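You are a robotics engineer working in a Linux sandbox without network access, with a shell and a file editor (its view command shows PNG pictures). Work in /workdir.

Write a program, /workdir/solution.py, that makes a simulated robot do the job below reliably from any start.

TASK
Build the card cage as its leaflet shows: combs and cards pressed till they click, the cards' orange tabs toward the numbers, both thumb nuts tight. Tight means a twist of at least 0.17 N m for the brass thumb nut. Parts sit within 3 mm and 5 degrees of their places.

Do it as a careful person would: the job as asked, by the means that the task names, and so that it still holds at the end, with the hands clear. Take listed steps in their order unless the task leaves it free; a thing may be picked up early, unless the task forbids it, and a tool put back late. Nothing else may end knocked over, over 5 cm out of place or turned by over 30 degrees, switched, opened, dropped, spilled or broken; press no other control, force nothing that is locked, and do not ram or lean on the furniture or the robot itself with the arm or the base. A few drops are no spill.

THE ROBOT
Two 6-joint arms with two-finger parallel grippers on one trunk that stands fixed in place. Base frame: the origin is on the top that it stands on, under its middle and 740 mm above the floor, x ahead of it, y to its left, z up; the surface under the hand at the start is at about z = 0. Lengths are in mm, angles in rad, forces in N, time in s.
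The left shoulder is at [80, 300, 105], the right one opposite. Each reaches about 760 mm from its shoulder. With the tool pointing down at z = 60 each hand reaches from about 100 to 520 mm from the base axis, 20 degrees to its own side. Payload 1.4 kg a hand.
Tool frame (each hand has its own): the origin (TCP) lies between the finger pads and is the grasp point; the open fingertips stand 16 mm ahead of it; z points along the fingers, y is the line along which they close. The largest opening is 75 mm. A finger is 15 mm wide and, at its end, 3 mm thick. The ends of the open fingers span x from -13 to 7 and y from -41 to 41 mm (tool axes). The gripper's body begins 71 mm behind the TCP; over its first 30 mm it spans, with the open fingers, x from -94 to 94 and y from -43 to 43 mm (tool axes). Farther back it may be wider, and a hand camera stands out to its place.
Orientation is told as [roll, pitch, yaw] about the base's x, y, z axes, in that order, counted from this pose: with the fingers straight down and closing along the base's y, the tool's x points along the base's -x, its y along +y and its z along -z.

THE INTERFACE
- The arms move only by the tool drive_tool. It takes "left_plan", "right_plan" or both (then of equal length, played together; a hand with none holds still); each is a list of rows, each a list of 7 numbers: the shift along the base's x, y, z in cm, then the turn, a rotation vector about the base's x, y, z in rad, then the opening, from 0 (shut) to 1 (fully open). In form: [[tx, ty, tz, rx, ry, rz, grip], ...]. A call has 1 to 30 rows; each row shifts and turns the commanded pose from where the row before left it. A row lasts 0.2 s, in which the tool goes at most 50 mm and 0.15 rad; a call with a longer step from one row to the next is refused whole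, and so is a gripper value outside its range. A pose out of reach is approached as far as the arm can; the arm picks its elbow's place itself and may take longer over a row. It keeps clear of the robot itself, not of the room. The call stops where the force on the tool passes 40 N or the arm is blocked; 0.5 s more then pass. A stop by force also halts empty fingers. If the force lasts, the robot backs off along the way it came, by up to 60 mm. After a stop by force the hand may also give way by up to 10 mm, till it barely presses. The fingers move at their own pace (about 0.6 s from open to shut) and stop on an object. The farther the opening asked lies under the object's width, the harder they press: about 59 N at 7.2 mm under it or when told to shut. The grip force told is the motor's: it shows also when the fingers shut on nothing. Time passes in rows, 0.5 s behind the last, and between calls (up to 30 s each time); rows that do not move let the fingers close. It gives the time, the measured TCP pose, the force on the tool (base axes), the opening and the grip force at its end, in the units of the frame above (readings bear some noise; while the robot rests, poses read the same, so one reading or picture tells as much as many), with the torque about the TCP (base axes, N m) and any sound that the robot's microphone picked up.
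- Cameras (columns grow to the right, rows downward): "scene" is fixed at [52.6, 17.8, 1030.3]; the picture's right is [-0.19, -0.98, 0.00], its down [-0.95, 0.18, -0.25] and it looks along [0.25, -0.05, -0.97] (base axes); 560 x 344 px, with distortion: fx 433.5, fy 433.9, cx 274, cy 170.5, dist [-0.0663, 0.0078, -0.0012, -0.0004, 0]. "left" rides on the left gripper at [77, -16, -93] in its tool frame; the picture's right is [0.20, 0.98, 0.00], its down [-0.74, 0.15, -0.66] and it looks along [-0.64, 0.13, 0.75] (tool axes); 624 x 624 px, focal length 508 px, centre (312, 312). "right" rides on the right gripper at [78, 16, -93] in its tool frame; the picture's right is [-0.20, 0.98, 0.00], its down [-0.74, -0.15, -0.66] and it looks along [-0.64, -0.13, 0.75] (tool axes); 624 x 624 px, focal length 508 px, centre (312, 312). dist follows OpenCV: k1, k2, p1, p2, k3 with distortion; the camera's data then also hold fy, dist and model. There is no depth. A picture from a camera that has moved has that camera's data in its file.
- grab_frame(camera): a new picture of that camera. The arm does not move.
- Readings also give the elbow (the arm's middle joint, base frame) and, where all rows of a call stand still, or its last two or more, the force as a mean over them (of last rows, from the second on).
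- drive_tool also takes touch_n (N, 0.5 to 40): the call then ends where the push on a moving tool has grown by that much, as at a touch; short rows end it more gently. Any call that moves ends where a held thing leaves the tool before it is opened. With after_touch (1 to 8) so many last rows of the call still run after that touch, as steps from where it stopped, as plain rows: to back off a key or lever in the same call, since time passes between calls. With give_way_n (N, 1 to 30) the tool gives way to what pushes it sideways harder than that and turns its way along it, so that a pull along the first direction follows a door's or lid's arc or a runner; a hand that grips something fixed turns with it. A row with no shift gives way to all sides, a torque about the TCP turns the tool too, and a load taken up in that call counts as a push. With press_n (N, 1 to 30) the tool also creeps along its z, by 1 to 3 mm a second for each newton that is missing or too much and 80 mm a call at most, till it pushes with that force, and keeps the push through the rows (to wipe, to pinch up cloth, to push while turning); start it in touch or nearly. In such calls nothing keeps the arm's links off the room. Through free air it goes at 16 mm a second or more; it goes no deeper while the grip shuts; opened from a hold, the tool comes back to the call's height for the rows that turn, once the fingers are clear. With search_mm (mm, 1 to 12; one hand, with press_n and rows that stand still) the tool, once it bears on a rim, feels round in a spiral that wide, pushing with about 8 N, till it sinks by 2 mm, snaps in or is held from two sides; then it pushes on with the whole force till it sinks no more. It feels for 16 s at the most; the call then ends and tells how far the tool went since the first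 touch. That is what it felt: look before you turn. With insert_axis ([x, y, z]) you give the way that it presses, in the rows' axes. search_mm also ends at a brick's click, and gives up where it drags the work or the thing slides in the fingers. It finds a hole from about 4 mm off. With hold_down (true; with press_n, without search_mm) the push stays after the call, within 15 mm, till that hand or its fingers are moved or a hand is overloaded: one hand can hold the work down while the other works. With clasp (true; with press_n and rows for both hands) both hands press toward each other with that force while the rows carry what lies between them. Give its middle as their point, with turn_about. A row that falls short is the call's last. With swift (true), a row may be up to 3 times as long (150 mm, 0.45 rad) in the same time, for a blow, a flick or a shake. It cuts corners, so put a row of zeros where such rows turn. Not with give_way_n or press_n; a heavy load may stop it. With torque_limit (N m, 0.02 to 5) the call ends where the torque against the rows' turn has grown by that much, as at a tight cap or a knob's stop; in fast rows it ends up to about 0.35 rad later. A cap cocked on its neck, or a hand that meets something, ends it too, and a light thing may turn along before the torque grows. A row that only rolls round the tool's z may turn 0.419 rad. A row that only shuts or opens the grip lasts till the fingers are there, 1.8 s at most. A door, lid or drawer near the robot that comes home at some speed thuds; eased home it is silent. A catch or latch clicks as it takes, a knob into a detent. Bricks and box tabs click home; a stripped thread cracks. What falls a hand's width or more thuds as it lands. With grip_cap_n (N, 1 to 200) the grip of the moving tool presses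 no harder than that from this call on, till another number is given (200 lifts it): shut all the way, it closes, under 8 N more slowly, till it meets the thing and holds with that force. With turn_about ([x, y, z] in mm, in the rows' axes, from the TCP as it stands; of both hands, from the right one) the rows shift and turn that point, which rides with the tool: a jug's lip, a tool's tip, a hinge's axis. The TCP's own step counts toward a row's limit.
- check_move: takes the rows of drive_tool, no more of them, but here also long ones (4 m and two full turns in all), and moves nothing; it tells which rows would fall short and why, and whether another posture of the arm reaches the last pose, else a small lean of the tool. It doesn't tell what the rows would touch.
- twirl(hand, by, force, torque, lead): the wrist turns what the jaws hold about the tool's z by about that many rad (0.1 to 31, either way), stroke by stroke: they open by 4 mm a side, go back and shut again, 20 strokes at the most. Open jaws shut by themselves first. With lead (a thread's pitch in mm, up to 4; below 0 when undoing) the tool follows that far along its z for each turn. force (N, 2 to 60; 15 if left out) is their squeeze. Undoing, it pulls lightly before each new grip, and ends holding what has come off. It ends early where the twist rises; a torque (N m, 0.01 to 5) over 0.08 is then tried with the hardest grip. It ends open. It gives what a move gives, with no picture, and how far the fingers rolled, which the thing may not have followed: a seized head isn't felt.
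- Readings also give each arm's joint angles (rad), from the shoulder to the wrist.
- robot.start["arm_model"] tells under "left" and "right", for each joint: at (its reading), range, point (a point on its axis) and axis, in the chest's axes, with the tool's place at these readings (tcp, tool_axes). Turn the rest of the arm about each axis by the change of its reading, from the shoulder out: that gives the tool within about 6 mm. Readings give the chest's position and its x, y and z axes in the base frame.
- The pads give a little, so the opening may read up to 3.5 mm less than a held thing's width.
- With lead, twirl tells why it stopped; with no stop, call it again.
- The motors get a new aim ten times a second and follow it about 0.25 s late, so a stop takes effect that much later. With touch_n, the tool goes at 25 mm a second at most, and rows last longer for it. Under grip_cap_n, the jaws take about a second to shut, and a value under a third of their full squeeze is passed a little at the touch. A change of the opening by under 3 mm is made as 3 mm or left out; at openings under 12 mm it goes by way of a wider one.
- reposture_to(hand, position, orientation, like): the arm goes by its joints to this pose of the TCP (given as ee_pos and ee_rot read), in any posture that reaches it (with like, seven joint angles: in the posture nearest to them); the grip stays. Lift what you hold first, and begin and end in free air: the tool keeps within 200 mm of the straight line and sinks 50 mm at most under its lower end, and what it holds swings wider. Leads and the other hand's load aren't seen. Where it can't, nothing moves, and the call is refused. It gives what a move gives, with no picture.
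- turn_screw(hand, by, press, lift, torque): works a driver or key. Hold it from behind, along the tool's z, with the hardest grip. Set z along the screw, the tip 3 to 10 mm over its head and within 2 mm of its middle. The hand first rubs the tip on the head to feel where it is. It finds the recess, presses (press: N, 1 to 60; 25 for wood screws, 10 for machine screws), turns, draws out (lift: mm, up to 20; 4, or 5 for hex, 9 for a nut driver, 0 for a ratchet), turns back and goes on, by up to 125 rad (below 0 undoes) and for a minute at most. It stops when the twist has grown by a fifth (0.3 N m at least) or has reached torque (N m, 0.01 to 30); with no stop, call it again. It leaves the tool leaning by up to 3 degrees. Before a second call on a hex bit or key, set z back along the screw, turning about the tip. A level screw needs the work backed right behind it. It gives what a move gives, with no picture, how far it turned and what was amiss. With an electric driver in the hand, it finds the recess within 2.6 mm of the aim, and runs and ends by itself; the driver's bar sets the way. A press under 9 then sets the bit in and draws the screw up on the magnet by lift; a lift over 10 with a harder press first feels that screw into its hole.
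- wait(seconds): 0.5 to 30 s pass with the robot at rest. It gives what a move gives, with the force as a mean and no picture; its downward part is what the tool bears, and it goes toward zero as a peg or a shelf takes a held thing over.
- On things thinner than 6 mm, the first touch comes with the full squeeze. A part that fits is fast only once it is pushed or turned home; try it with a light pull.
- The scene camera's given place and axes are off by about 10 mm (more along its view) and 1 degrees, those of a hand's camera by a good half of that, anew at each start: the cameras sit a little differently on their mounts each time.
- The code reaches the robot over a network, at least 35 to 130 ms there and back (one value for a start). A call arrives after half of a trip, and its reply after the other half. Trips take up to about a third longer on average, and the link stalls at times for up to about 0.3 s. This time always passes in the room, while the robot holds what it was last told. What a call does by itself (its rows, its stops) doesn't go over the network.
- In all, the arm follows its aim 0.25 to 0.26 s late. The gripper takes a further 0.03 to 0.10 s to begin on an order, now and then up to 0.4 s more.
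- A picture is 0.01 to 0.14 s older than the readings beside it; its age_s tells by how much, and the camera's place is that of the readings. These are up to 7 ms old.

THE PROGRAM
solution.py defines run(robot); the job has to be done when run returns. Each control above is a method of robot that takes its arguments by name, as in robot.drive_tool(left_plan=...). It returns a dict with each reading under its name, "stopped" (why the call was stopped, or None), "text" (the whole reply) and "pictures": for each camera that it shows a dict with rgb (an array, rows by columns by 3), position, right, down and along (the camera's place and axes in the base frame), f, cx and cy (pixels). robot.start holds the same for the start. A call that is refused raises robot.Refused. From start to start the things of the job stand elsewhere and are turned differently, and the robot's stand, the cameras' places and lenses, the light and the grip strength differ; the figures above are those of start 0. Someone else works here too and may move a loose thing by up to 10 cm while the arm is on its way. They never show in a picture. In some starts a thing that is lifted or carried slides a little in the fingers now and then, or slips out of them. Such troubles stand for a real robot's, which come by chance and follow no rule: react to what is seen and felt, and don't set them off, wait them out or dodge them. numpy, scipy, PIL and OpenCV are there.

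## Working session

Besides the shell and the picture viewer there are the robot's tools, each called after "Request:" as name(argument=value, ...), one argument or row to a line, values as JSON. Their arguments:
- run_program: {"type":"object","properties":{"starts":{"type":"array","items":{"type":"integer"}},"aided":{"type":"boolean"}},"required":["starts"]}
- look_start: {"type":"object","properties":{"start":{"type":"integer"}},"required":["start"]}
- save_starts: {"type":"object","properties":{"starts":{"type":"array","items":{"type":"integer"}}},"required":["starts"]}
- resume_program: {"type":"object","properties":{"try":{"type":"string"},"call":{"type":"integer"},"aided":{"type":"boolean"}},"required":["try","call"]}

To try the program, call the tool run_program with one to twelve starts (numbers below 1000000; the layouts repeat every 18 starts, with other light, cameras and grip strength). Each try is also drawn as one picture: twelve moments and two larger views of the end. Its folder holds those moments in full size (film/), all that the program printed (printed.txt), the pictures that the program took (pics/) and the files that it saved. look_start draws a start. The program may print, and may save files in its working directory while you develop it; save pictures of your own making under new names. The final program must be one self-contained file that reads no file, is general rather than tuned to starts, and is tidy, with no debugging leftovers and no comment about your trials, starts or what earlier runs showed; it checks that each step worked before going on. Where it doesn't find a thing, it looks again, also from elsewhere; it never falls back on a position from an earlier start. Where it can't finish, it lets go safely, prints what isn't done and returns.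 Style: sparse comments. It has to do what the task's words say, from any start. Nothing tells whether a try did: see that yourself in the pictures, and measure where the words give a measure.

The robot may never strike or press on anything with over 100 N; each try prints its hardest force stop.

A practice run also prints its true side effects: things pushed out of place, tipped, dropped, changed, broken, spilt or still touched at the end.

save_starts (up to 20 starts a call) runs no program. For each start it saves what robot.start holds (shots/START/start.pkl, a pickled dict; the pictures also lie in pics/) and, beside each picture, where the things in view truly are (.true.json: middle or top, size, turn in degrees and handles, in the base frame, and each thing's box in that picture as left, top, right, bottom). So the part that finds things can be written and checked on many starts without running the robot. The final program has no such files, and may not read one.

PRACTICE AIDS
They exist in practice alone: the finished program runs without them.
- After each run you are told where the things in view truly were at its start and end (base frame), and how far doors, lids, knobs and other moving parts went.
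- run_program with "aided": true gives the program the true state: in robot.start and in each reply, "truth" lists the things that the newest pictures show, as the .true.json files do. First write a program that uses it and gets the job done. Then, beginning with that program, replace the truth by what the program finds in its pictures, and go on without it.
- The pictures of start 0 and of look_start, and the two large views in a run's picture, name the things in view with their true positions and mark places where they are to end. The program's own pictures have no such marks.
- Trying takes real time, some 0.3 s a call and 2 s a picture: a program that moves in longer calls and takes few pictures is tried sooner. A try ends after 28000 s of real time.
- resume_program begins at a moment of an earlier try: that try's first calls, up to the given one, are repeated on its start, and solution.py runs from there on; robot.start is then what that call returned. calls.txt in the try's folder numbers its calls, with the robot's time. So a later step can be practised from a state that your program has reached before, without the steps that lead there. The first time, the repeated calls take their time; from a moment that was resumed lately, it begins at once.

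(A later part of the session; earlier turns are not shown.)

```bash
cd /workdir && cat lib/g_arm.py lib/h_cell.py lib/i_grasp.py
```

```text
# ---------------------------------------------------------------- arms

def box_distances(balls, boxes):
    """For each ball (x, y, z, radius), how far it stays from the nearest of some boxes (pose, half sizes)."""
    axes = np.stack([inv(M)[:3] for M, _ in boxes], 1).reshape(-1, 4).astype(np.float32)
    half = np.array([h for _, h in boxes], np.float32).T[..., None]
    points = np.c_[balls[:, :3], np.ones(len(balls))].astype(np.float32)
    out = np.abs(axes @ points.T).reshape(3, len(boxes), -1) - half
    return (np.sqrt((np.maximum(out, 0) ** 2).sum(0)) + np.minimum(out.max(0), 0)).min(0) - balls[:, 3]


def ball_distance(A, B):
    return (norm(A[:, None, :3] - B[:, :3]) - A[:, None, 3] - B[:, 3]).min()


def carried(M, balls):
    return np.c_[at(M, balls[:, :3]), balls[:, 3]]


def between(A, B, n):
    """n poses along the straight way from A to B, ending with B."""
    return [nudge(A, gap(B, A) * (k + 1) / n) for k in range(n)]


PLAY = np.r_[np.full(3, 1.), np.full(3, .003)]


class Arm:
    """One arm. Its true pose is its read pose, corrected by what the cameras have shown.

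    Its share of the cell's state holds the offsets of its joints, its base and its camera, and its passing play.
    """

    def __init__(self, cell, side, first):
        self.cell, self.side, self.errors, self.slack = cell, side, slice(first, first + 21), slice(first + 15, first + 21)
        self.held, self.G, self.grip, self.q = None, None, 1., None
        self.read(cell.robot.start)
        self.told_mount = inv(self.reading) @ camera_pose(cell.robot.start['pictures'][side])
        self.mount = self.told_mount
        self.white = np.full(3, 120.)

    def read(self, reply):
        roll, pitch, yaw = reply[self.side + '_ee_rot']
        self.width = reply[self.side + '_grip_width']
        self.force, self.torque = (np.array(reply[self.side + key]) for key in ('_contact_force', '_wrist_torque'))
        self.note(T(Rz(yaw) @ Ry(pitch) @ Rx(roll) @ DOWN, reply[self.side + '_ee_pos']))

    def note(self, reading):
        q = ik(self.side, reading)
        way = 0 if self.q is None else norm(q - self.q)
        if way > .004:
            self.cell.forget(self.slack, np.diag(PLAY ** 2), .85 * np.exp(-way / .5))
        self.reading, self.q = reading, q
        if self.held:
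            self.held.M = self.tool @ inv(self.G)

    def pose(self, q, state=None):
        x = (self.cell.state if state is None else state)[self.errors]
        return nudge(moved(fk(self.side, q + x[:6]), x[6:9]), x[15:])

    def camera(self, q, state=None):
        x = (self.cell.state if state is None else state)[self.errors]
        return self.pose(q, state) @ nudge(self.mount, x[9:15])

    def solve(self, M):
        x = self.cell.state[self.errors]
        return ik(self.side, moved(nudge(M, -x[15:]), -x[6:9])) - x[:6]

    @property
    def tool(self):
        return self.pose(self.q)

    @property
    def other(self):
        return next(arm for arm in self.cell.arms if arm is not self)

    def covers(self):
        """The solids of this arm, as far as they hide things from its own camera."""
        x = self.cell.state[self.errors]
        shoulder, elbow, root, _, swivel = chain(self.side, self.q + x[:6])[0] + x[6:9]
        return hand_covers(self.tool, self.width) + [link_cover(shoulder, elbow), link_cover(root, swivel)]

    def balls(self, q, width):
        """Balls that enclose the upper arm, the rest of the links, and the hand."""
        x = self.cell.state[self.errors]
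        (shoulder, elbow, root, wrist, swivel), tool = chain(self.side, q + x[:6])
        upper = np.c_[np.linspace(shoulder, elbow, 6) + x[6:9], np.full(6, 46)]
        fore = np.c_[np.vstack([np.linspace(root, wrist, 5), swivel]) + x[6:9], np.full(6, 46)]
        finger = FINGER_BALLS + [0, width / 2, 0, 0]
        return upper, fore, carried(moved(tool, x[6:9] + x[15:18]), np.vstack([finger, finger * [1, -1, 1, 1], HAND_BALLS]))

    def clearance(self, qs, width=None, load=None, ignore=(), other=None):
        """How far each posture stays from the room and the robot; `load` is a held shape with its grasp."""
        width = self.width if width is None else width
        boxes = self.cell.boxes([self.held, *ignore])
        theirs = np.vstack(self.other.balls(*(other or (self.other.q, self.other.width))))
        result = []
        for q in qs:
            upper, fore, hand = self.balls(q, width)
            if load:
                hand = np.vstack([hand, carried(self.pose(q) @ inv(load[1]), load[0].balls)])
            mine = np.vstack([upper[2:], fore, hand])
            near = theirs[norm(theirs[:, :3] - hand[0, :3]) < 330]
            result.append(min(box_distances(mine, boxes).min(), ball_distance(hand, upper), ball_distance(mine[:10], theirs),
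                              ball_distance(hand, near) if len(near) else np.inf))
        return np.array(result)

    @property
    def load(self):
        return self.held and (self.held.shape, self.G)

    # ---- moving

    def call(self, control, **arguments):
        reply = getattr(self.cell.robot, control)(**arguments)
        for arm in self.cell.arms:
            arm.read(reply)
        return reply

    def play(self, qs, rest=0, **options):
        """Goes through postures, one a row, as steps from where the arm is read."""
        poses = [self.reading] + [fk(self.side, q) for q in qs]
        rows = [[*(d[:3] / 10), *d[3:], self.grip] for d in map(gap, poses[1:], poses)] + [[0] * 6 + [self.grip]] * rest
        for k in range(0, len(rows), 30):
            reply = self.call('drive_tool', **{self.side + '_plan': np.array(rows[k:k + 30], float).tolist()}, **options)
            if reply['stopped']:
                break
        return reply

    def line(self, A, B, step=8.):
        """Postures along a straight line, or None where it leaves the arm's reach."""
        d = gap(B, A)
        qs = [self.solve(M) for M in between(A, B, int(max(norm(d[:3]) / step, norm(d[3:]) / .08)) + 1)]
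        return qs if min(map(leeway, qs)) > .003 else None

    def glide(self, M, step=8., rest=0, **options):
        qs = self.line(self.tool, M, step)
        if qs is None:
            raise Trouble('out of reach')
        return self.play(qs, rest, **options)

    def settle(self, M, within=.7, points=((0, 0, 0),), tries=4):
        """Corrects the pose till some points that ride with the tool are close enough to their places."""
        for _ in range(tries):
            if norm((at(M, points) - at(self.tool, points)) * [1, 1, .5]).max() < within:
                break
            self.glide(M)

    def open(self, width):
        self.grip = float(np.clip(width / 75, 0, 1))
        return self.play([], rest=1)

    def sweep(self, a, b, step):
        """Postures from a to b, about `step` mm apart."""
        n = int(np.abs(b - a) @ [480, 450, 350, 260, 200, 170] * .7 / step) + 1
        return list(np.linspace(a, b, n + 1)[1:])

    def route(self, goal, ignore=()):
        """Corner postures of a way to a goal that keeps well off everything between its ends."""
        ends = np.array([self.q, goal])
        margins = self.clearance(ends, load=self.load, ignore=ignore) - 1.5
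        tips = np.array([self.pose(q)[:3, 3] for q in ends])

        def free(a, b, want):
            qs = self.sweep(a, b, 12)
            for some in (qs[2::5], qs):
                away = norm(np.array([self.pose(q)[:3, 3] for q in some]).reshape(-1, 1, 3) - tips)
                need = np.minimum(want, (margins + .25 * away).min(1))
                if (self.clearance(some, load=self.load, ignore=ignore) < need).any():
                    return False
            return True

        def raised(q, by):
            return np.clip(q + by * np.array([0, -1, .3, .5, 0, 0]), LOW + .05, HIGH - .05)

        for want in (30, 14):
            for by in (0, .15, .3, .55):
                way = [ends[0], raised(ends[0], by), raised(goal, by), goal] if by else list(ends)
                if all(free(a, b, want) for a, b in zip(way, way[1:])):
                    return way
            trees = [[[q]] for q in ends]
            for k in range(300):
                tree, rest = trees[k % 2], trees[1 - k % 2]
                aim = np.clip(ends[RNG.integers(2)] + RNG.normal(0, .55, 6) + [0, -.25, 0, 0, 0, 0], LOW + .08, HIGH - .08)
                branch = min(tree, key=lambda way: norm(way[-1] - aim))
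                aim = branch[-1] + (aim - branch[-1]) * min(1, RNG.uniform(.2, .9) / norm(aim - branch[-1]))
                if free(branch[-1], aim, want):
                    tree.append(branch + [aim])
                    nearest = min(rest, key=lambda way: norm(way[-1] - aim))
                    if free(aim, nearest[-1], want):
                        way = (tree[-1] + nearest[::-1])[::1 - k % 2 * 2]
                        for i in range(len(way) - 2, 0, -1):
                            if free(way[i - 1], way[i + 1], want):
                                del way[i]
                        return way
        raise Trouble('no free way')

    def move(self, goal, ignore=()):
        """Goes to a posture through free air."""
        way = self.route(goal, ignore)
        fine = [way[0]] + [q for a, b in zip(way, way[1:]) for q in self.sweep(a, b, 4)]
        poses = [fk(self.side, q) for q in fine]
        steps = [max(norm(d[:3]) / 38, norm(d[3:]) / .125) for d in map(gap, poses[1:], poses)]
        length = np.r_[0, np.cumsum(steps)]
        t = np.linspace(0, 1, int(length[-1] + 2.5) + 1)
        pace = np.minimum(1, np.minimum(t, 1 - t)[1:] * (len(t) - 1) / 2.5 + .3)
        marks = np.cumsum(pace) / pace.sum() * length[-1]
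        reply = self.play([np.array([np.interp(s, length, joint) for joint in np.array(fine).T]) for s in marks])
        if reply['stopped']:
            raise Trouble('stopped on the way: %s' % reply['stopped'])

    def park(self):
        if norm(self.q - PARK[self.side]) > .1:
            self.move(PARK[self.side])

    # ---- looking

    def look(self):
        picture = self.cell.robot.grab_frame(camera=self.side)['pictures'][self.side]
        self.note(camera_pose(picture) @ inv(self.told_mount))
        view = View(picture, self.camera(self.q), self.white, self.covers() + self.other.covers() + [(CAMERA, self.other.tool)])
        view.arm, view.q = self, self.q
        return view

    def find_mount(self, pictures):
        """Where the camera sits on the hand, from the outline of the open fingers."""
        shape, views = finger_outline(75), [View(picture, self.told_mount, self.white) for picture in pictures]
        starts = [moved(slid(T(), shape, views[0], s), depth * self.told_mount[:3, 2])
                  for s in shifts(shape, T(), views[0], [], 56, 2) for depth in (0, -8, 8)]
        fits = [Fit(shape, T(), spread(6, .008), views[:1], reach=(20, 14, 9, 5), start=M) for M in starts]
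        fit = Fit(shape, T(), spread(6, .008), views, reach=(5, 3), start=max(fits, key=lambda fit: fit.found).M)
        if fit.share > .55:
            self.mount = inv(fit.M) @ self.told_mount
        return fit.share > .55


# ---------------------------------------------------------------- the work cell

PART = slice(6, 12)
PARK = {side: np.array([.1 * sign, -.4, .35, 1.2, 0, 0]) for side, sign in SIGN.items()}


def block(x, y, z):
    V = box(x, y, z)
    return T(p=V.mean(0)), np.ptp(V, axis=0) / 2


class Cell:
    """The robot and what it knows of the room.

    A Kalman filter joins the errors of the cage's pose, of the pose of the part in work, and of both arms.
    """

    def __init__(self, robot):
        self.robot, self.things, self.cage, self.part = robot, [Thing('trunk', TRUNK, T())], None, None
        arm = np.r_[np.full(6, .03), 8, 8, 3, np.full(3, .6), np.full(3, .003), PLAY]
        self.state, self.cov = np.zeros(54), np.diag(np.r_[25, 25, .3, .001, .001, .06, np.ones(6), arm, arm] ** 2)
        self.arms = [Arm(self, side, 12 + 21 * k) for k, side in enumerate(SIGN)]
        self.room = [block((-900, 1200), (-1500, 1500), (-100, -2)), block((740, 900), (-1500, 1500), (0, 1500))]
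        self.sides = [block((-900, 900), (-900, -420), (0, 1500))]
        self.unseen = [block((130, 900), (-900, 900), (0, 85)), block((370, 900), (-900, 900), (0, 275))]

    def boxes(self, ignore=()):
        return self.room + self.sides + self.unseen + [
            (thing.M @ M, half) for thing in self.things if thing not in ignore for M, half in thing.shape.bulk]

    def scenery(self, *ignore):
        return [(thing.shape, thing.M) for thing in self.things if thing not in ignore]

    def forget(self, which, cov, keep=0.):
        self.state[which] *= keep
        self.cov[which] *= keep
        self.cov[:, which] *= keep
        self.cov[which, which] += (1 - keep ** 2) * cov

    def focus(self, part, mm, rad):
        """Makes a part the one in work; the spread is along the tool's axes if it is held."""
        self.part = part
        self.forget(PART, spread(np.array(mm), np.array(rad)))

    def holder(self, thing):
        return next((arm for arm in self.arms if arm.held is thing), None)

    def where(self, thing, state):
        arm = self.holder(thing)
        if arm:
            return arm.pose(arm.q, state) @ nudge(T(), state[PART]) @ inv(arm.G)
        return nudge(thing.M, state[:6] if thing is self.cage else state[PART])

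    def sight(self, view, thing, least=.4):
        """Fits the cage or the part in work in an arm's newest view, and refines the state."""
        def seen(state):
            return gap(view.C @ inv(view.arm.camera(view.q, state)) @ self.where(thing, state), thing.M)

        view.C = view.arm.camera(view.q)
        H = np.array([seen(self.state + 1e-4 * e) / 1e-4 for e in np.eye(len(self.state))]).T
        S = H @ self.cov @ H.T + spread(.2, .001)
        fit = search(thing.shape, thing.M, S, view, self.scenery(thing))
        d = gap(fit.M, thing.M)
        if fit.share < least or fit.found < 10 or d @ np.linalg.solve(S, d) > 40:
            return None
        gain = self.cov @ H.T @ np.linalg.inv(S)
        self.state, self.cov = self.state + gain @ d, self.cov - gain @ (S - fit.cov) @ gain.T
        for each in filter(None, (self.cage, self.part)):
            each.M = self.where(each, self.state)
            arm = self.holder(each)
            if arm:
                arm.G = inv(each.M) @ arm.tool
        self.state[:12] = 0
        view.C, view.covers[:5] = view.arm.camera(view.q), view.arm.covers()
        return fit

    def shown(self, C, points, scenery):
        """Which points a camera at C would see."""
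        local = at(inv(C), points)
        far, _ = cast(scenery, C[:3, 3], unit(points - C[:3, 3]))
        return (np.abs(local[:, :2]).max(1) < .58 * local[:, 2]) & (far > norm(local) - 3)

    def viewpoint(self, arm, points, distance, ignore=(), prefer=lambda C: 0, margin=25):
        """A free posture from which an arm's camera sees most of some points, or None."""
        target, aim = points.mean(0), Rx(-.26)
        options = []
        for turn, steep, roll, far in itertools.product(
                np.arange(16) * PI / 8, (.55, .8, 1.05, 1.3), np.arange(-3, 4) * .45, (1, 1.3, 1.7, 2.2)):
            R = Rz(turn) @ Ry(steep) @ [[0, 0, 1], [1, 0, 0], [0, 1, 0]] @ Rz(roll)
            C = T(R @ aim, target - R[:, 2] * distance * far)
            q = ik(arm.side, C @ inv(arm.mount))
            if leeway(q) > .03:
                options.append((prefer(C) + far - 1 + .5 * abs(steep - 1) + .12 * norm(q - arm.q), C))
        best, scenery = (np.inf, None), self.scenery(arm.held, *ignore) + arm.other.covers() + [(CAMERA, arm.other.tool)]
        for cost, C in sorted(options, key=lambda option: option[0]):
            if cost > best[0]:
                break
            q = arm.solve(C @ inv(arm.mount))
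            if leeway(q) > .05 and arm.clearance([q], load=arm.load)[0] > margin:
                shown = self.shown(C, points, scenery + hand_covers(arm.pose(q), arm.width))
                best = min(best, (cost + 4 * (1 - shown.mean()), q), key=lambda option: option[0])
        return best[1]

    def glance(self, arm, points, distance, earlier=(), **options):
        """A view of some points, from another side than the earlier views if that can be had."""
        def alike(C):
            way = unit(points.mean(0) - C[:3, 3])
            return sum(max(0, 1 - norm(unit(points.mean(0) - view.eye) - way) / .5) * (1 + max(0, 1 - norm(view.q - arm.solve(C @ inv(arm.mount)))))
                       for view in earlier)

        q = self.viewpoint(arm, points, distance, prefer=alike, **options)
        if q is not None:
            arm.move(q)
            return arm.look()

    def scan(self, points, times, views):
        """Adds views till each point has been seen so many times."""
        need = np.full(len(points), float(times))
        for view in views:
            need -= self.shown(view.C, points, self.scenery() + view.covers) & (norm(points - view.eye) < 480)
        for arm in sorted(self.arms, key=lambda arm: -norm(arm.q - PARK[arm.side])):
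            mine = points[:, 1] * SIGN[arm.side] >= -20 if arm.side == 'left' else points[:, 1] < 20
            while need[mine].max(initial=0) > 0:
                near = norm(points[:, None] - points) < 150
                group = near[np.argmax((near @ (np.maximum(need, 0) * mine)) * (need > 0) * mine)] & (need > 0) & mine
                arm.other.park()
                view = self.glance(arm, points[group], 280, [v for v in views if self.shown(v.C, points[group], []).mean() > .5])
                need[group] -= .5
                if view:
                    self.sight(view, self.cage)
                    views.append(view)
                    need -= (self.shown(view.C, points, self.scenery() + view.covers) & (norm(points - view.eye) < 480)) * np.where(group, .5, 1)
        return views


# ---------------------------------------------------------------- grasps

X, Y = np.eye(3)[:2]


class Grasp:
    """The tool's pose in a part's frame: `point` lies `depth` ahead of the TCP, with the tool pitched about it."""

    def __init__(self, point, closing, approach, pitch, depth, width, cost=0.):
        R = np.array([np.cross(closing, approach), closing, approach]).T @ Ry(pitch)
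        self.G = T(R, point - depth * R[:, 2] - 6.5 * abs(np.sin(pitch)) * approach * (depth > 15))
        self.width, self.cost = width, cost + 2 * (pitch + .2) ** 2


class Kind:
    """What parts of one kind share: their like turns, grasps, the heights that free them from their stand
    and from their seat, and the points that have to meet the cage."""

    def __init__(self, turns, grasps, lift, entry, points):
        self.turns = [T(Rz(2 * PI * k / turns)) for k in range(turns)]
        self.grasps, self.lift, self.entry, self.points = grasps, lift, entry, np.array(points, float)


PITCHES = (-.2, -.35, -.05, -.5, .12, -.65, .3, -.8)
KINDS = {
    'comb': Kind(2, [Grasp(np.array([0, y, 15.]), X, -UP, a, 16, 12, abs(y) / 30) for a in PITCHES for y in (0, 14, -14, 42, -42)],
                 25, 11, [[0, PIN_Y, 0], [0, -PIN_Y, 0]]),
    'card': Kind(1, [Grasp(np.array([x, 0, 45.]), s * Y, -UP, a, 16, 1.6, abs(x + 2) / 20)
                     for a in PITCHES for x in (-2, -14, 12) for s in (1, -1)], 28, 33, [[-40, 0, 7], [40, 0, 7]]),
    'pillar': Kind(24, [Grasp(np.array([0, 0, z]), Y, -UP, a, 8, 15, cost) for a in (-.5, -.7, -.9, -1.1)
                        for z, cost in ((42, 0), (52, .1), (30, .2))], 45, STUD_TOP, [[0, 0, 0]]),
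    'bar': Kind(2, [Grasp(np.array([0, y, 1.2]), X, -UP, a, 16, 20, abs(y) / 30) for a in PITCHES for y in (0, 20, -20, 45, -45)],
                25, 18, [[0, STUD_Y, 0], [0, -STUD_Y, 0]]),
    'nut': Kind(24, [Grasp(np.array([0, 0, 2.5]), Y, -UP, a, 16, 24.8) for a in PITCHES], 25, 10, [[0, 0, 0]]),
}


def about(tool, M, mm, rad):
    """The spread of a part's pose M, given along and about a tool's axes."""
    R = tool[:3, :3]
    A = np.block([[R, np.cross(R.T, M[:3, 3] - tool[:3, 3]).T], [np.zeros((3, 3)), R]])
    return A @ spread(np.array(mm), np.array(rad)) @ A.T


def back(tool, by):
    return moved(tool, -by * tool[:3, 2])
```

```bash
cd /workdir && cat dev/log.py dev/x3.py dev/sv.py dev/d1.py dev/dv.py dev/p.sh mk
```

```text
import pickle, time
LOG = []
T0 = time.time()
_call, _look = Arm.call, Arm.look
def call(self, control, **kw):
    r = _call(self, control, **kw)
    c = self.cell
    c.truth = r.get('truth') or getattr(c, 'truth', None)
    c.n = getattr(c, 'n', 0) + 1
    c.t = r['time']
    extra = [l for l in r['text'].split('\n') if l and not l.startswith(('left', 'right', 'time', 'chest', 'stops so far'))]
    if extra or r['stopped']: print('   [%d] %s %s' % (c.n, self.side, control), [e[:330 if control != 'drive_tool' else 110] for e in extra] or r['stopped'])
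    return r
def look(self):
    got = {}
    robot = self.cell.robot
    class R:
        def __getattr__(s, k): return getattr(robot, k)
        def grab_frame(s, **kw):
            got['r'] = robot.grab_frame(**kw); return got['r']
    self.cell.robot = R()
    try: v = _look(self)
    finally: self.cell.robot = robot
    c = self.cell
    c.n = getattr(c, 'n', 0) + 1
    c.truth = got['r'].get('truth') or getattr(c, 'truth', None)
    pic = dict(v.picture); pic['rgb'] = cv2.imencode('.png', pic['rgb'])[1]
    snap()
    LOG.append(dict(side=self.side, pic=pic, view=v, cell=c, n=c.n, q=self.q.copy(), width=self.width, truth=got['r'].get('truth'), held=self.held and self.held.name))
    v.index = len(LOG) - 1
    return v
def name_of(shape):
    for k, s in list(CARD.items()) + list(globals().items()):
        if s is shape: return k
    return 'CAGE'
def snap():
    if LOG and 'view' in LOG[-1]:
        e = LOG[-1]; v, c = e.pop('view'), e.pop('cell')
        e.update(C=v.C, white=np.array(v.white), covers=[(name_of(s), M) for s, M in v.covers], things=[(name_of(t.shape), t.M.copy(), t.done) for t in c.things])
_play = Arm.play
def play(self, *a, **k):
    snap(); return _play(self, *a, **k)
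Arm.call, Arm.look, Arm.play = call, look, play
def save_log():
    snap(); pickle.dump(LOG, open('log.pkl', 'wb')); print('real time %.0f cpu %.0f' % (time.time() - T0, time.process_time()))
np.set_printoptions(precision=2, suppress=True, linewidth=200)
def dd(A, B): return gap(A, B) * [1, 1, 1, 57.3, 57.3, 57.3]
def tru(cell, *words):
    for t in getattr(cell, 'truth', None) or []:
        if any(w in t['name'] for w in words): print('      truth', t['name'], t['centre'], t['yaw'], t['tilt'])
_print, _out = print, open('dev.txt', 'w')
def print(*a, **k): _print(*a, **k, file=_out, flush=True)
COL = {'power': 'red', 'processor': 'black', 'memory': 'green', 'video': 'blue', 'sound': 'yellow', 'port': 'white'}
REL = {'processor card': (0, 189), 'sound card': (0, 234), 'video card': (-130, 199), 'port card': (0, -236), 'power card': (0, -281)}
def run(robot):
    c = Cell(robot)
    try:
        t = [t for t in robot.start['truth'] if t['name'] in REL][0]; K = np.array(t['centre'][:2]) - REL[t['name']]; print('cage', K)
        for arm in c.arms: arm.park()
        first = []
        for arm in c.arms:
            s = SIGN[arm.side]; pictures = []
            for turn in (0, .45, .9):
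                q = ik(arm.side, T(Ry(.05) @ DOWN, [220, 300 * s, 130])); q[0] = -turn * s
                arm.move(q); v = arm.look(); pictures.append(v.picture)
            w = np.median(np.vstack([p['rgb'][:300].reshape(-1, 3) for p in pictures]), 0); arm.white = w
            print(arm.side, w, arm.find_mount(pictures), dd(arm.mount, arm.told_mount))
            arm.park()
        c.cage = Thing('cage', CAGE, T(p=[*K, BOARD])); c.things.append(c.cage); c.cov[:2, :2] = np.eye(2) * .01; c.cov[5, 5] = 1e-8
        c.sides = [block((-900, 900), (-1200, K[1] - 360), (0, 1500)), block((K[0] - 160, 900), (K[1] + 470, 1200), (0, 275))]
        c.unseen = [block((130, 900), (-900, 900), (0, 85)), block((K[0] + 62, 900), (-900, 900), (0, 275))]
        pts = at(c.cage.M, box((-50, 0, 50), (-110, -55, 0, 55, 110), [13])); views = []
        for arm in c.arms:
            mine = []; arm.other.park()
            for k in range(5):
                t0 = time.process_time(); v = c.glance(arm, pts, 240, mine); t1 = time.process_time()
                f = c.sight(v, c.cage); mine.append(v)
                print(k, arm.q, f and (int(f.found), f.count), '%.1f %.1f' % (t1 - t0, time.process_time() - t1))
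            views += mine
            x = c.state[arm.errors]; print(x[:6] * 57.3, x[6:12], x[12:15] * 57.3, x[15:18])
        face = at(c.cage.M, box([140], (-250, -125, 0, 125, 250), (0, 100, 200)))
        for arm in c.arms:
            arm.other.park(); v = c.glance(arm, face, 450); c.sight(v, c.cage); views.append(v)
        lf = [t for e in LOG for t in e['truth'] if t['name'] == 'leaflet' and abs(t['centre'][1] - K[1]) < 200]; print(lf[:1])
        if lf:
            c.things.append(Thing('leaflet', LEAFLET, T(Rz(np.radians(lf[0]['yaw'] + 90)), [*lf[0]['centre'][:2], 0]))); c.unseen.pop()
        grid = box(np.arange(50, K[0] + 170, 40), K[1] + np.arange(-340, 441, 40), [5])
        grid = grid[box_distances(np.c_[grid, np.zeros(len(grid))], [(t.M @ M, h) for t in c.things for M, h in t.shape.bulk]) > 5]
        if lf: grid = grid[(np.abs(at(inv(c.things[-1].M), grid)[:, :2]) > [100, 210]).any(1)]
        t0 = time.process_time(); c.scan(grid, 3, views); print('scan', len(views), time.process_time() - t0, 'time', c.t)
        pickle.dump(dict(state=c.state, mounts=[a.mount for a in c.arms], K=K), open('cal.pkl', 'wb'))
    finally: save_log()
"survey data loader"
exec(open('/workdir/dev/dv.py').read())
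import json
COL = {'power': 'red', 'processor': 'black', 'memory': 'green', 'video': 'blue', 'sound': 'yellow', 'port': 'white'}
def shape_of(name): return CARD.get(name) or globals().get(name)
def view_of(e, white=None):
    p=dict(e['pic']); p['rgb']=cv2.imdecode(p['rgb'],1)
    v=View(p,e['C'],e['white'] if white is None else white,[(shape_of(n),M) for n,M in e['covers']]); v.side=e['side']; v.q=e['q']; return v
def log(run): return pickle.load(open(glob.glob(f'/workdir/runs/{run}*/log.pkl')[0],'rb'))
SURVEYS=[os.path.basename(os.path.dirname(f)) for f in sorted(glob.glob('/workdir/runs/02[34]*/cal.pkl'))]
def true_things(L):
    d={}
    for e in L:
        for t in e['truth'] or []: d[(t['name'],*np.round(np.array(t['centre'])/4))]=t
    cage=[M for n,M,_ in L[-1]['things'] if n=='CAGE'][0]; out=[Thing('cage',CAGE,cage),Thing('trunk',TRUNK,T())]
    for t in d.values():
        w=t['name'].split(); R=Rz(np.radians(t['yaw']+90)); M=T(R,[*t['centre'][:2],t['foot_top_z'][0]])
        if w[-1]=='card': out+=[Thing(COL[w[0]],CARD[COL[w[0]]],M,'card'),Thing('holder',HOLDER,M)]
        if w[-1]=='pillar': out+=[Thing('pillar',PILLAR,M,'pillar'),Thing('peg',PEG,M)]
        if w[-1]=='comb':
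            if t['tilt']>45: R=R@Ry(PI/2); M=T(R,t['centre']-R@COMB.middle)
            out.append(Thing('comb',COMB,M,'comb'))
        if w[-1]=='bar': out.append(Thing('bar',BAR,T(R,t['centre']-R@BAR.middle),'bar'))
        if w[0]=='brass': out.append(Thing('nut',NUT,M,'nut'))
        if w[0]=='leaflet' and abs(t['centre'][1]-cage[1,3])<200: out.append(Thing('leaflet',LEAFLET,M))
        if out[-1].kind or w[-1] in('card','pillar','leaflet'): out[-1].t=t
    return out
def survey(run):
    L=log(run); white={s:table_white([view_of(e,np.ones(3)) for e in L if e['side']==s][:3]) for s in SIGN}
    views=[view_of(e,white[e['side']]) for e in L[6:]]
    things=true_things(L)
    if os.path.exists('/workdir/tmp/poses.pkl'):
        for t,(n,M) in zip(things,pickle.load(open('/workdir/tmp/poses.pkl','rb')).get(run,[])): t.M=M
    return L,views,things
def overlay(v,things=(),scale=1,gain=120):
    im=np.clip(v.rgb[:,:,::-1]*gain,0,255).astype(np.uint8); im=cv2.resize(im,None,fx=scale,fy=scale,interpolation=cv2.INTER_CUBIC)
    for k,(s,M) in enumerate(things):
        if len(s.P):
            i=outline(v,s,M,things[:k]+things[k+1:])[0]
            for u in v.project(at(M,s.P[i])): cv2.circle(im,tuple(np.rint((u+.5)*scale-.5).astype(int)),scale//2,(255,0,255),-1)
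    return np.ascontiguousarray(im[::-1,::-1])
exec(open('/workdir/dev/sv.py').read())
def turns(n,span=2*PI): return np.arange(n)*span/n
LIE=T(Ry(PI/2),[-17.6,0,6])
S={'leaflet':(LEAFLET,[(T(),np.arange(-5,6)*.06)]),'tray':(TRAY,[(T(),turns(9,PI/2))]),'bar':(BAR,[(T(p=[0,0,5]),turns(60,PI))]),
   'comb':(COMB,[(T(),turns(60,PI)),(LIE,turns(120))]),'pillar':(PILLAR,[(T(p=[0,0,4]),[0])]),'nut':(NUT,[(T(),[0])]),'rest':(REST,[(T(),turns(12,PI))])}
for c in set(CARDS): S[c]=(CARD[c],[(T(p=[0,0,5]),turns(48))])
for run in sys.argv[1:] or SURVEYS:
    L,views,things=survey(run); K=things[0].M[:3,3]; t0=time.time()
    known=[(t.shape,t.M) for t in things if t.name in('cage','trunk','leaflet')]
    plan=Plan(views,(0,K[1]-380),(K[0]+260,K[1]+500),known); print(run,'%.1f'%(time.time()-t0))
    for name in ['tray','bar','comb','red','green','yellow','blue','white','black','pillar','nut','rest']:
        shape,rests=S[name]; t0=time.time()
        C=sorted([c for rest,tt in rests for c in plan.candidates(shape,rest,tt,3)],key=lambda c:-c[0]); t1=time.time()
        out=[]
        for s,M in C[:4]:
            mine=[t for t in things if t.name==name]; d=[norm(at(M,shape.middle)-t.centre) for t in mine]
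            a=0 if not d else np.degrees(np.arccos(np.clip(abs(M[:3,1]@mine[np.argmin(d)].M[:3,1]),0,1)))*(name not in('nut','pillar'))
            out.append('%.2f/%s'%(s,'%.0f,%.0f'%(min(d),a) if d else at(M,shape.middle)[:2]-K[:2]))
        print('  %-7s'%name,' '.join(out),' %.1fs'%(t1-t0))
        plan.cover([(t.shape,t.M) for k,t in enumerate(things) if t.name==name or t.name in('peg','holder') and things[k-1].name==name]+([(shape,C[0][1])] if name=='tray' else []))
import pickle,sys,time,glob,os,json
def load(upto='z'):
    src=''.join(open(f).read() for f in sorted(glob.glob('/workdir/lib/*.py')) if os.path.basename(f)[0]<=upto)
    return src
def bind(shape):
    out=[]
    for P,t in zip(shape.P,shape.tangent):
        found=None
        for k,(V,_) in enumerate(shape.solids):
            d=V-P; al=d@t; on=np.nonzero(np.linalg.norm(d-al[:,None]*t,axis=1)<1e-4)[0]
            lo=[j for j in on if al[j]<0]; hi=[j for j in on if al[j]>0]
            if lo and hi: found=(k,lo[0],hi[0],-al[lo[0]]/(al[hi[0]]-al[lo[0]])); break
        out.append(found)
    return out
def refine(make,g,free,items,rounds=3,reach=(6,3),step=3.):
    "make(g)->(solids,marks); items: list of [M,M0,cov,views,others]"
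    g=np.array(g,float)
    for it in range(rounds):
        sh=Shape(*make(g),step=step); bd=bind(sh); key={tuple(p):k for k,p in enumerate(sh.P)}
        def pts(g):
            S,K=make(g); return np.array([K[n][:3] if n<len(K) else S[b[0]][0][b[1]]*(1-b[3])+S[b[0]][0][b[2]]*b[3] for n,b in enumerate(bd)])
        dP=[(pts(g+np.eye(len(g))[j]*.01)-sh.P)/.01 for j in free]
        H=np.eye(len(free))*1e-1; b=np.zeros(len(free)); allr=[]; sh_=[]
        for item in items:
            f=Fit(sh,item[1],item[2],item[3],item[4],reach=reach,start=item[0]); item[0]=M=f.M; item[5:]=[f]; sh_.append(f.share)
            Js=[];rs=[]
            for view in item[3]:
                if id(view) not in f.trace: continue
                V,N,r,w,P=f.trace[id(view)]; idx=[key[tuple(p)] for p in P]; X=at(M,P)
                G=np.stack([((view.project(X+.1*e)-view.project(X))*N).sum(1)*10 for e in np.eye(3)],1)
                J=np.hstack([G,np.cross(X-M[:3,3],G),np.stack([(d[idx]@M[:3,:3].T*G).sum(1) for d in dP],1)])
                Js.append(J*np.sqrt(w)[:,None]); rs.append(r*np.sqrt(w)); allr+=list(r[w>.5])
            if not Js: continue
            J=np.vstack(Js); r=np.concatenate(rs); A=J.T@J; c=J.T@r
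            W=np.linalg.inv(item[2])*2.4; K=np.linalg.inv(A[:6,:6]+W); c[:6]-=W@gap(M,item[1])
            H+=A[6:,6:]-A[6:,:6]@K@A[:6,6:]; b+=c[6:]-A[6:,:6]@K@c[:6]
        g[free]+=np.linalg.solve(H,b); print(it,g,len(allr),np.std(allr).round(3),np.mean(sh_).round(2))
    print('sd',np.sqrt(np.diag(np.linalg.inv(H)))*.5)
    return g
def draw(view,fits,flip=True,scale=2):
    im=np.clip(view.rgb[:,:,::-1]*120,0,255).astype(np.uint8); im=cv2.resize(im,None,fx=scale,fy=scale)
    for f in fits:
        if id(view) in f.trace:
            V,N,r,w,P=f.trace[id(view)]
            for v,k in zip(V,w): cv2.circle(im,tuple(np.rint((v+.5)*scale-.5).astype(int)),scale//2+1,(0,255,255) if k>.5 else (255,0,255),-1)
    return np.ascontiguousarray(im[::-1,::-1]) if flip else im
def tile(ims,cols,size,out='/workdir/tmp/a.png',labels=None):
    R=[]
    for k,im in enumerate(ims):
        h,w=im.shape[:2]; f=size/max(h,w)
        im=cv2.resize(im,(round(w*f),round(h*f)),interpolation=cv2.INTER_AREA if f<1 else cv2.INTER_CUBIC)
        im=cv2.copyMakeBorder(im,0,size-im.shape[0],0,size-im.shape[1],0)
        if labels is not None: cv2.putText(im,str(labels[k]),(4,20),0,0.6,(0,255,255),2)
        R.append(im)
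    while len(R)%cols: R.append(np.zeros_like(R[0]))
    cv2.imwrite(out,np.vstack([np.hstack(R[k:k+cols]) for k in range(0,len(R),cols)]))
exec(load(os.environ.get('UPTO','z')))
np.set_printoptions(precision=2,suppress=True,linewidth=200)
#!/bin/bash
cat /workdir/runs/$1*/printed.txt |  sed -E 's/ +/ /g' | awk -F'|' '{ if (NF>5) print $2"|"$3"|"$4"|"$5"|"$7"|"$8; else print }' | cut -c1-${2:-230}
#!/bin/bash
cd /workdir; cat lib/*.py "$@" > solution.py; python3 -m py_compile solution.py
```

```bash
cd /workdir && cat dev/x0.py dev/x2.py; ls runs | tail -30; ls shots | head -50 | tr '\n' ' '
```

```text
COL = {'power': 'red', 'processor': 'black', 'memory': 'green', 'video': 'blue', 'sound': 'yellow', 'port': 'white'}
def setup(robot, K=(418, -110), leaf=(583, -101, -3)):
    c = Cell(robot)
    c.anchor = T(p=[*K, BOARD]); c.cage = Thing('cage', CAGE, c.anchor); c.things.append(c.cage)
    c.things.append(Thing('leaflet', LEAFLET, T(Rz(np.radians(leaf[2])), [leaf[0], leaf[1], 0])))
    c.cov[:2, :2] = np.eye(2) * .01; c.cov[5, 5] = 1e-8
    for t in robot.start['truth']:
        w = t['name'].split(); M = T(Rz(np.radians(t['yaw'] + 90)), [*t['centre'][:2], t['foot_top_z'][0]])
        if w[-1] == 'card': c.things += [Thing(COL[w[0]], CARD[COL[w[0]]], M, 'card'), Thing('holder', HOLDER, M)]; c.things[-2].stand = c.things[-1]
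        if w[-1] == 'pillar': c.things += [Thing('pillar', PILLAR, M, 'pillar'), Thing('peg', PEG, M)]; c.things[-2].stand = c.things[-1]
        if w[-1] == 'comb': c.things.append(Thing('comb', COMB, M, 'comb'))
        if w[-1] == 'bar': c.things.append(Thing('bar', BAR, M, 'bar'))
        if w[0] == 'brass': c.things.append(Thing('nut', NUT, M, 'nut'))
    return c
def calibrate(c):
    pts = at(c.cage.M, box((-50, 0, 50), (-110, -55, 0, 55, 110), [13]))
    for arm in c.arms[::-1]:
        s = SIGN[arm.side]
        arm.move(arm.solve(T(Ry(.1) @ DOWN, [220, 270 * s, 120])))
        v = arm.look(); w = np.median(v.rgb[:200].reshape(-1, 3), 0) * arm.white; arm.white = w / w.mean() * 120
        p = dict(LOG[-1]['pic']); p['rgb'] = cv2.imdecode(p['rgb'], 1)
        print(arm.side, arm.white, arm.find_mount([p, c.robot.start['pictures'][arm.side]]), dd(arm.mount, arm.told_mount))
        seen = []
        for k in range(5):
            t0 = time.process_time()
            q = c.viewpoint(arm, pts, 240, prefer=lambda C: sum(1.5 * max(0, 1 - norm(gap(C, D)[3:]) / .8) for D in seen))
            t1 = time.process_time(); arm.move(q); v = arm.look(); seen.append(v.C); t2 = time.process_time()
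            f = c.sight_cage(arm, v)
            print(k, q, f and (f.found, f.count, dd(c.cage.M, c.anchor)), '%.1f %.1f %.1f' % (t1 - t0, t2 - t1, time.process_time() - t2))
        x = c.state[arm.errors]; print(x[:6] * 57.3, x[6:12], x[12:] * 57.3)
        park(arm)
def park(arm): arm.move(np.array([.25 * SIGN[arm.side], -.35, .35, 1.1, 0, 0]))
def ckpt(c, name):
    import sys, types
    m = sys.modules.setdefault(Cell.__module__, types.ModuleType('m')); m.Cell, m.Arm, m.Thing, m.Grasp = Cell, Arm, Thing, Grasp
    r = c.robot; c.robot = None
    for t in c.things: t.shape = None
    pickle.dump(c, open('ck_%s.pkl' % name, 'wb')); c.robot = r; reshape(c); merge(c)
    print('CHECKPOINT', name, 'call', c.n, 'time', c.t)
def reshape(c):
    for t in c.things: t.shape = CARD.get(t.name) or globals()[t.name.upper()]
def resume(robot, path):
    import sys
    class U(pickle.Unpickler):
        def find_class(s, m, n): return globals()[n] if n in ('Cell', 'Arm', 'Thing', 'Grasp') else super().find_class(m, n)
    import glob; run, name = path.split('/')
    c = U(open(glob.glob('/workdir/runs/%s*/ck_%s.pkl' % (run, name))[0], 'rb')).load(); c.robot = robot; reshape(c); merge(c)
    return c
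def reach(arm, poses):
    qs = [arm.solve(M) for M in poses]; lw = min(map(leeway, qs))
    return (qs, .03 / (lw + .02) + .15 * qs[0][5] ** 2 + .3 * qs[0][4] ** 2) if lw > .03 else (None, np.inf)
def plan(c, part, seat, arms=None, grasps=None):
    kind = KINDS[part.kind]; opts = []
    for arm in arms or c.arms:
        for g in grasps or kind.grasps:
            picks, places = [], []
            for S in kind.turns:
                M = part.M @ S @ g.G; qs, cost = reach(arm, [M, back(M, 45), moved(M, kind.lift * UP)])
                if qs: picks.append((cost, S, qs))
                M = c.cage.M @ seat @ S @ g.G; qs, cost = reach(arm, [M, moved(M, (kind.entry + 12) * UP), back(M, 35)])
                if qs: places.append((cost, S, qs))
            opts += [(g.cost + a[0] * .5 + b[0], arm, g, a, b) for a in picks for b in places]
    for cost, arm, g, a, b in sorted(opts, key=lambda o: o[0]):
        cl = arm.clearance(b[2], g.width + 12).min()
        if cl < 2.5: continue
        for extra in (24, 14, 8):
            cp = arm.clearance(a[2][:2], g.width + extra).min()
            if cp > 1.0:
                print('plan', part.name, arm.side, 'cost %.2f' % cost, g.G[:3, 3], g.G[:3, 2], 'clear', cl, cp, extra, a[2][0], b[2][0])
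                return arm, g, a[1], b[1], g.width + extra
def see(c, arm, part, cov=None):
    v = arm.look(); k = c.sight_cage(arm, v)
    f = Fit(part.shape, part.M, spread([4, 4, 1.5], [.01, .01, .04]) if cov is None else cov, [v], c.scenery(part))
    print('  see', v.index, 'cage', k and (int(k.found), k.count), part.name, f.found, f.count, dd(f.M, part.M), 'sd', np.sqrt(f.cov.diagonal()) * [1, 1, 1, 57, 57, 57])
    return v, f
def st(arm, tag): 
    o = arm.last; print('  ', tag, 't', o['time'], 'w', arm.width, 'F', o[arm.side + '_contact_force'], 'T', o[arm.side + '_wrist_torque'], 'gf', o[arm.side + '_gripper_force'])
_read = Arm.read
def read(self, reply): _read(self, reply); self.last = {k: v for k, v in reply.items() if k not in ('pictures', 'arm_model', 'truth')}
Arm.read = read
def pick(c, arm, part, g, S, width):
    kind = KINDS[part.kind]
    arm.grip = width / 75; arm.move(arm.solve(back(part.M @ S @ g.G, 45)))
    part.M = see(c, arm, part)[1].M; M = part.M @ S @ g.G
    arm.glide(back(M, 22)); arm.settle(back(M, 22))
    f = see(c, arm, part, spread([2, 2, 1], [.005, .005, .02]))[1]; part.M = f.M; M = part.M @ S @ g.G
    arm.glide(back(M, 2), 6); arm.settle(M); print('  at grasp', dd(arm.tool, M)); st(arm, 'before')
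    arm.open(0); st(arm, 'shut'); print('  at grasp', dd(arm.tool, M))
    part.M = part.M @ S; arm.G = inv(part.M) @ arm.tool; arm.held = part
    arm.glide(moved(arm.tool, kind.lift * UP), 5); st(arm, 'lifted')
    inhand(c, arm)
def inhand(c, arm, wide=1):
    part = arm.held
    v, f = see(c, arm, part, about(arm.tool, part.M, np.array([1.5, 1, 1.5]) * wide, np.array([.015, .03, .015]) * wide))
    arm.G = inv(f.M) @ arm.tool; part.M = f.M; print('    part in tool', inv(arm.G)[:3, 3], 'tool in part', arm.G[:3, 3], arm.G[:3, 1], arm.G[:3, 2]); return f
def err(c, arm, goal):
    P = KINDS[arm.held.kind].points
    return (at(inv(c.cage.M @ goal) @ arm.held.M, P) - P).ravel()
def hover(c, arm, goal, h):
    kind = KINDS[arm.held.kind]
    aim = lambda: c.cage.M @ T(p=[0, 0, h]) @ goal @ arm.G
    arm.glide(aim(), 5); arm.settle(aim(), .5, at(inv(arm.G), kind.points), 6); print('  hover', h, err(c, arm, goal))
def down(arm, axis): return (-UP).tolist()
def press(c, arm, goal, n, rows=8, **kw):
    r = arm.play([], rest=rows, press_n=n, insert_axis=[0, 0, -1.], **kw); st(arm, 'press %s %s' % (n, kw)); print('    err', err(c, arm, goal)); return r
def install(c, part, seat, off=(0, 0, 0), forces=(12, 20, 30), arms=None, snap=True):
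    kind = KINDS[part.kind]
    arm, g, S1, S2, w = plan(c, part, seat, arms)
    if arm.other.q[1] > -.2: park(arm.other)
    pick(c, arm, part, g, S1, w); goal = seat @ S2
    arm.move(arm.solve(c.cage.M @ T(p=[0, 0, kind.entry + 15]) @ goal @ arm.G)); inhand(c, arm)
    hover(c, arm, T(p=off) @ goal, kind.entry + 5); inhand(c, arm, .5); print('  seen err', err(c, arm, goal)); tru(c, part.word); ckpt(c, 'hover' + part.name + str(c.n))
    arm.glide(c.cage.M @ T(p=[0, 0, -3]) @ T(p=off) @ goal @ arm.G, 3, touch_n=5); st(arm, 'touch'); print(err(c, arm, goal)); inhand(c, arm, .5); print('  seen err', err(c, arm, goal)); tru(c, part.word)
    for n in forces:
        r = press(c, arm, goal, n)
        if 'heard' in r['text']: print({k: v for k, v in r.items() if not k.startswith(('left', 'right', 'pic', 'truth', 'text'))}); break
    arm.glide(arm.tool); st(arm, 'relaxed'); inhand(c, arm); print('  seen err', err(c, arm, goal)); tru(c, part.word)
    arm.held = None; part.done, part.seat = True, goal; arm.open(g.width + 12); arm.glide(back(arm.tool, 40)); see(c, arm, part); tru(c, part.word); ckpt(c, 'end' + part.name + str(c.n))
    return arm
def named(c, name, k=0):
    t = [t for t in c.things if t.name == name and not t.done][k]; t.word = {v: k for k, v in COL.items()}.get(name, name); return t

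def eye(c, arm):
    part = arm.held; o = arm.other
    pts = np.vstack([at(part.M, part.shape.corners[:8]), at(c.cage.M, box((-30, 25), (-84, 0, 84), [13]))])
    mine = arm.camera(arm.q)[:3, 2]
    q = c.viewpoint(o, pts, 200, [part], lambda C: 2 * abs(C[:3, 2] @ mine), 45); o.move(q)
def both(c, arm, goal, tag=''):
    part = arm.held; vs = []
    for a in (arm, arm.other):
        v = a.look(); k = c.sight_cage(a, v); vs.append((v, inv(c.cage.M) @ v.C, k and (int(k.found), k.count)))
        if a is arm: tool = inv(c.cage.M) @ arm.tool
        if a is arm: part.M = arm.tool @ inv(arm.G)
    for v, C, k in vs: v.C = c.cage.M @ C
    tool = c.cage.M @ tool; M0 = tool @ inv(arm.G); cov = about(tool, M0, [1.5, 1, 1.5], [.015, .03, .015]); P = KINDS[part.kind].points
    out = []
    for views in ([vs[0][0]], [vs[1][0]], [vs[0][0], vs[1][0]]):
        f = Fit(part.shape, M0, cov, views, c.scenery(part), (9, 5, 3)); out.append('%d/%d %s' % (f.found, f.count, dd(inv(c.cage.M) @ f.M, goal)))
    arm.G = inv(f.M) @ tool; part.M = f.M; c.place_cage(c.cage.M @ inv(tool) @ arm.tool) if 0 else None
    print('  both', tag, vs[0][0].index, vs[0][2], vs[1][2], *out, sep=' | '); tru(c, part.word)
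    return inv(c.cage.M) @ f.M
def servo(c, arm, now, want, step=3, **kw):
    D = c.cage.M @ want @ inv(now) @ inv(c.cage.M)
    return arm.glide(D @ arm.tool, step, **kw)
def merge(c):
    solids, bulk = list(CAGE.solids), list(CAGE.bulk)
    for t in c.things:
        if t.done: solids += [(at(t.seat, V), col) for V, col in t.shape.solids]; bulk += [(t.seat @ M, h) for M, h in t.shape.bulk]
    c.cage.shape = Shape(solids, step=4); c.cage.shape.bulk = bulk
def upright(now, goal, kind):
    if len(kind.turns) < 10: return goal
    return T(Rz(np.arctan2(now[1, 0], now[0, 0])), goal[:3, 3])
def install(c, part, seat, stages, arms=None, click=True, stop=None):
    kind = KINDS[part.kind]; merge(c)
    for a in c.arms:
        if a.q[1] > -.2: park(a)
    arm, g, S1, S2, w = plan(c, part, seat, arms)
    pick(c, arm, part, g, S1, w); goal = seat @ S2; P = kind.points
    arm.move(arm.solve(c.cage.M @ T(p=[0, 0, kind.entry + 15]) @ goal @ arm.G))
    eye(c, arm, goal); now = both(c, arm, goal, 'hover'); ckpt(c, 'hover' + part.name + str(c.n))
    for h, tol in stages:
        for k in range(8):
            goal = upright(now, goal, kind); want = T(p=[0, 0, h]) @ goal
            e = at(now, P) - at(want, P)
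            if norm(e[:, :2]).max() < tol and abs(e[:, 2]).max() < 2.5: break
            servo(c, arm, now, want); now = both(c, arm, goal, 'stage %s' % h)
    if stop: ckpt(c, 'low' + part.name + str(c.n)); return arm, goal, now
    servo(c, arm, now, T(p=[0, 0, -3]) @ goal, 2, touch_n=5); st(arm, 'touch'); now = both(c, arm, goal, 'touch')
    for n in (12, 18, 24, 30) if click else ():
        r = press(c, arm, goal, n, 6)
        if r.get('heard'): break
    if click: press(c, arm, goal, 2, 8)
    now = both(c, arm, goal, 'end')
    leave(c, arm, goal, g.width + 12)
    return arm
def leave(c, arm, goal, w):
    part = arm.held
    arm.held = None; arm.open(w); st(arm, 'opened'); arm.glide(back(arm.tool, 40)); see(c, arm.other, part); print('   final', dd(inv(c.cage.M) @ part.M, goal)); tru(c, part.word)
    part.done, part.seat = True, goal; c.place_cage(c.cage.M); ckpt(c, 'end' + part.name + str(c.n))
def eye(c, arm, goal):
    part = arm.held; o = arm.other
    V = box(*zip(part.shape.low, part.shape.high))
    pts = np.vstack([at(part.M, V), at(c.cage.M @ goal, V[1::2]), at(c.cage.M, box((-48, 48), (-108, 0, 108), [36]))[::2]])
    mine = arm.camera(arm.q)[:3, 2]
    q = c.viewpoint(o, pts, 200, [part], lambda C: 2 * abs(C[:3, 2] @ mine), 45); o.move(q)
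def slide(c, arm, goal, now, heights, n=5):
    for h in heights:
        goal = upright(now, goal, KINDS[arm.held.kind])
        r = servo(c, arm, now, T(p=[0, 0, h]) @ goal, 3, touch_n=n); st(arm, 'down %s' % h); now = both(c, arm, goal, 'down')
    return now
def repress(c, part):
    part.done = False; merge(c); goal = part.seat; part.M = c.cage.M @ T(p=[0, 0, 4.5]) @ goal
    for a in c.arms:
        if a.q[1] > -.2: park(a)
    opts = []
    for arm in c.arms:
        for g in KINDS[part.kind].grasps:
            M = part.M @ g.G; qs, cost = reach(arm, [M, back(M, 45)])
            if qs: opts.append((cost * .3 + g.cost, arm, g))
    _, arm, g = min(opts, key=lambda o: o[0]); M = part.M @ g.G; print('repress', arm.side, g.G[:3, 2:].T)
    arm.grip = 16 / 75; arm.move(arm.solve(back(M, 45))); see(c, arm, part); M = c.cage.M @ T(p=[0, 0, 4.5]) @ goal @ g.G
    arm.glide(back(M, 22)); arm.settle(back(M, 22)); arm.glide(back(M, 2), 6); arm.settle(M); arm.open(0); st(arm, 'shut')
    arm.held, arm.G = part, g.G
    for n in (12, 18, 24, 30):
        r = press(c, arm, goal, n, 6)
        if r.get('heard'): break
    press(c, arm, goal, 2, 8); leave(c, arm, goal, 14)
006_start1
007_start0
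008_start0
009_start0
010_start0
011_start0
012_start0
013_start0
014_start0
015_start0
016_start0
017_start0
018_start0
019_start0
020_start0
021_start0
022_start19
022_start26
023_start19
023_start21
023_start26
023_start29
024_start22
024_start23
024_start27
024_start28
024_start31
024_start32
024_start33
024_start35
0 1 10 11 12 13 14 15 16 17 2 3 4 5 6 7 8 9 
```

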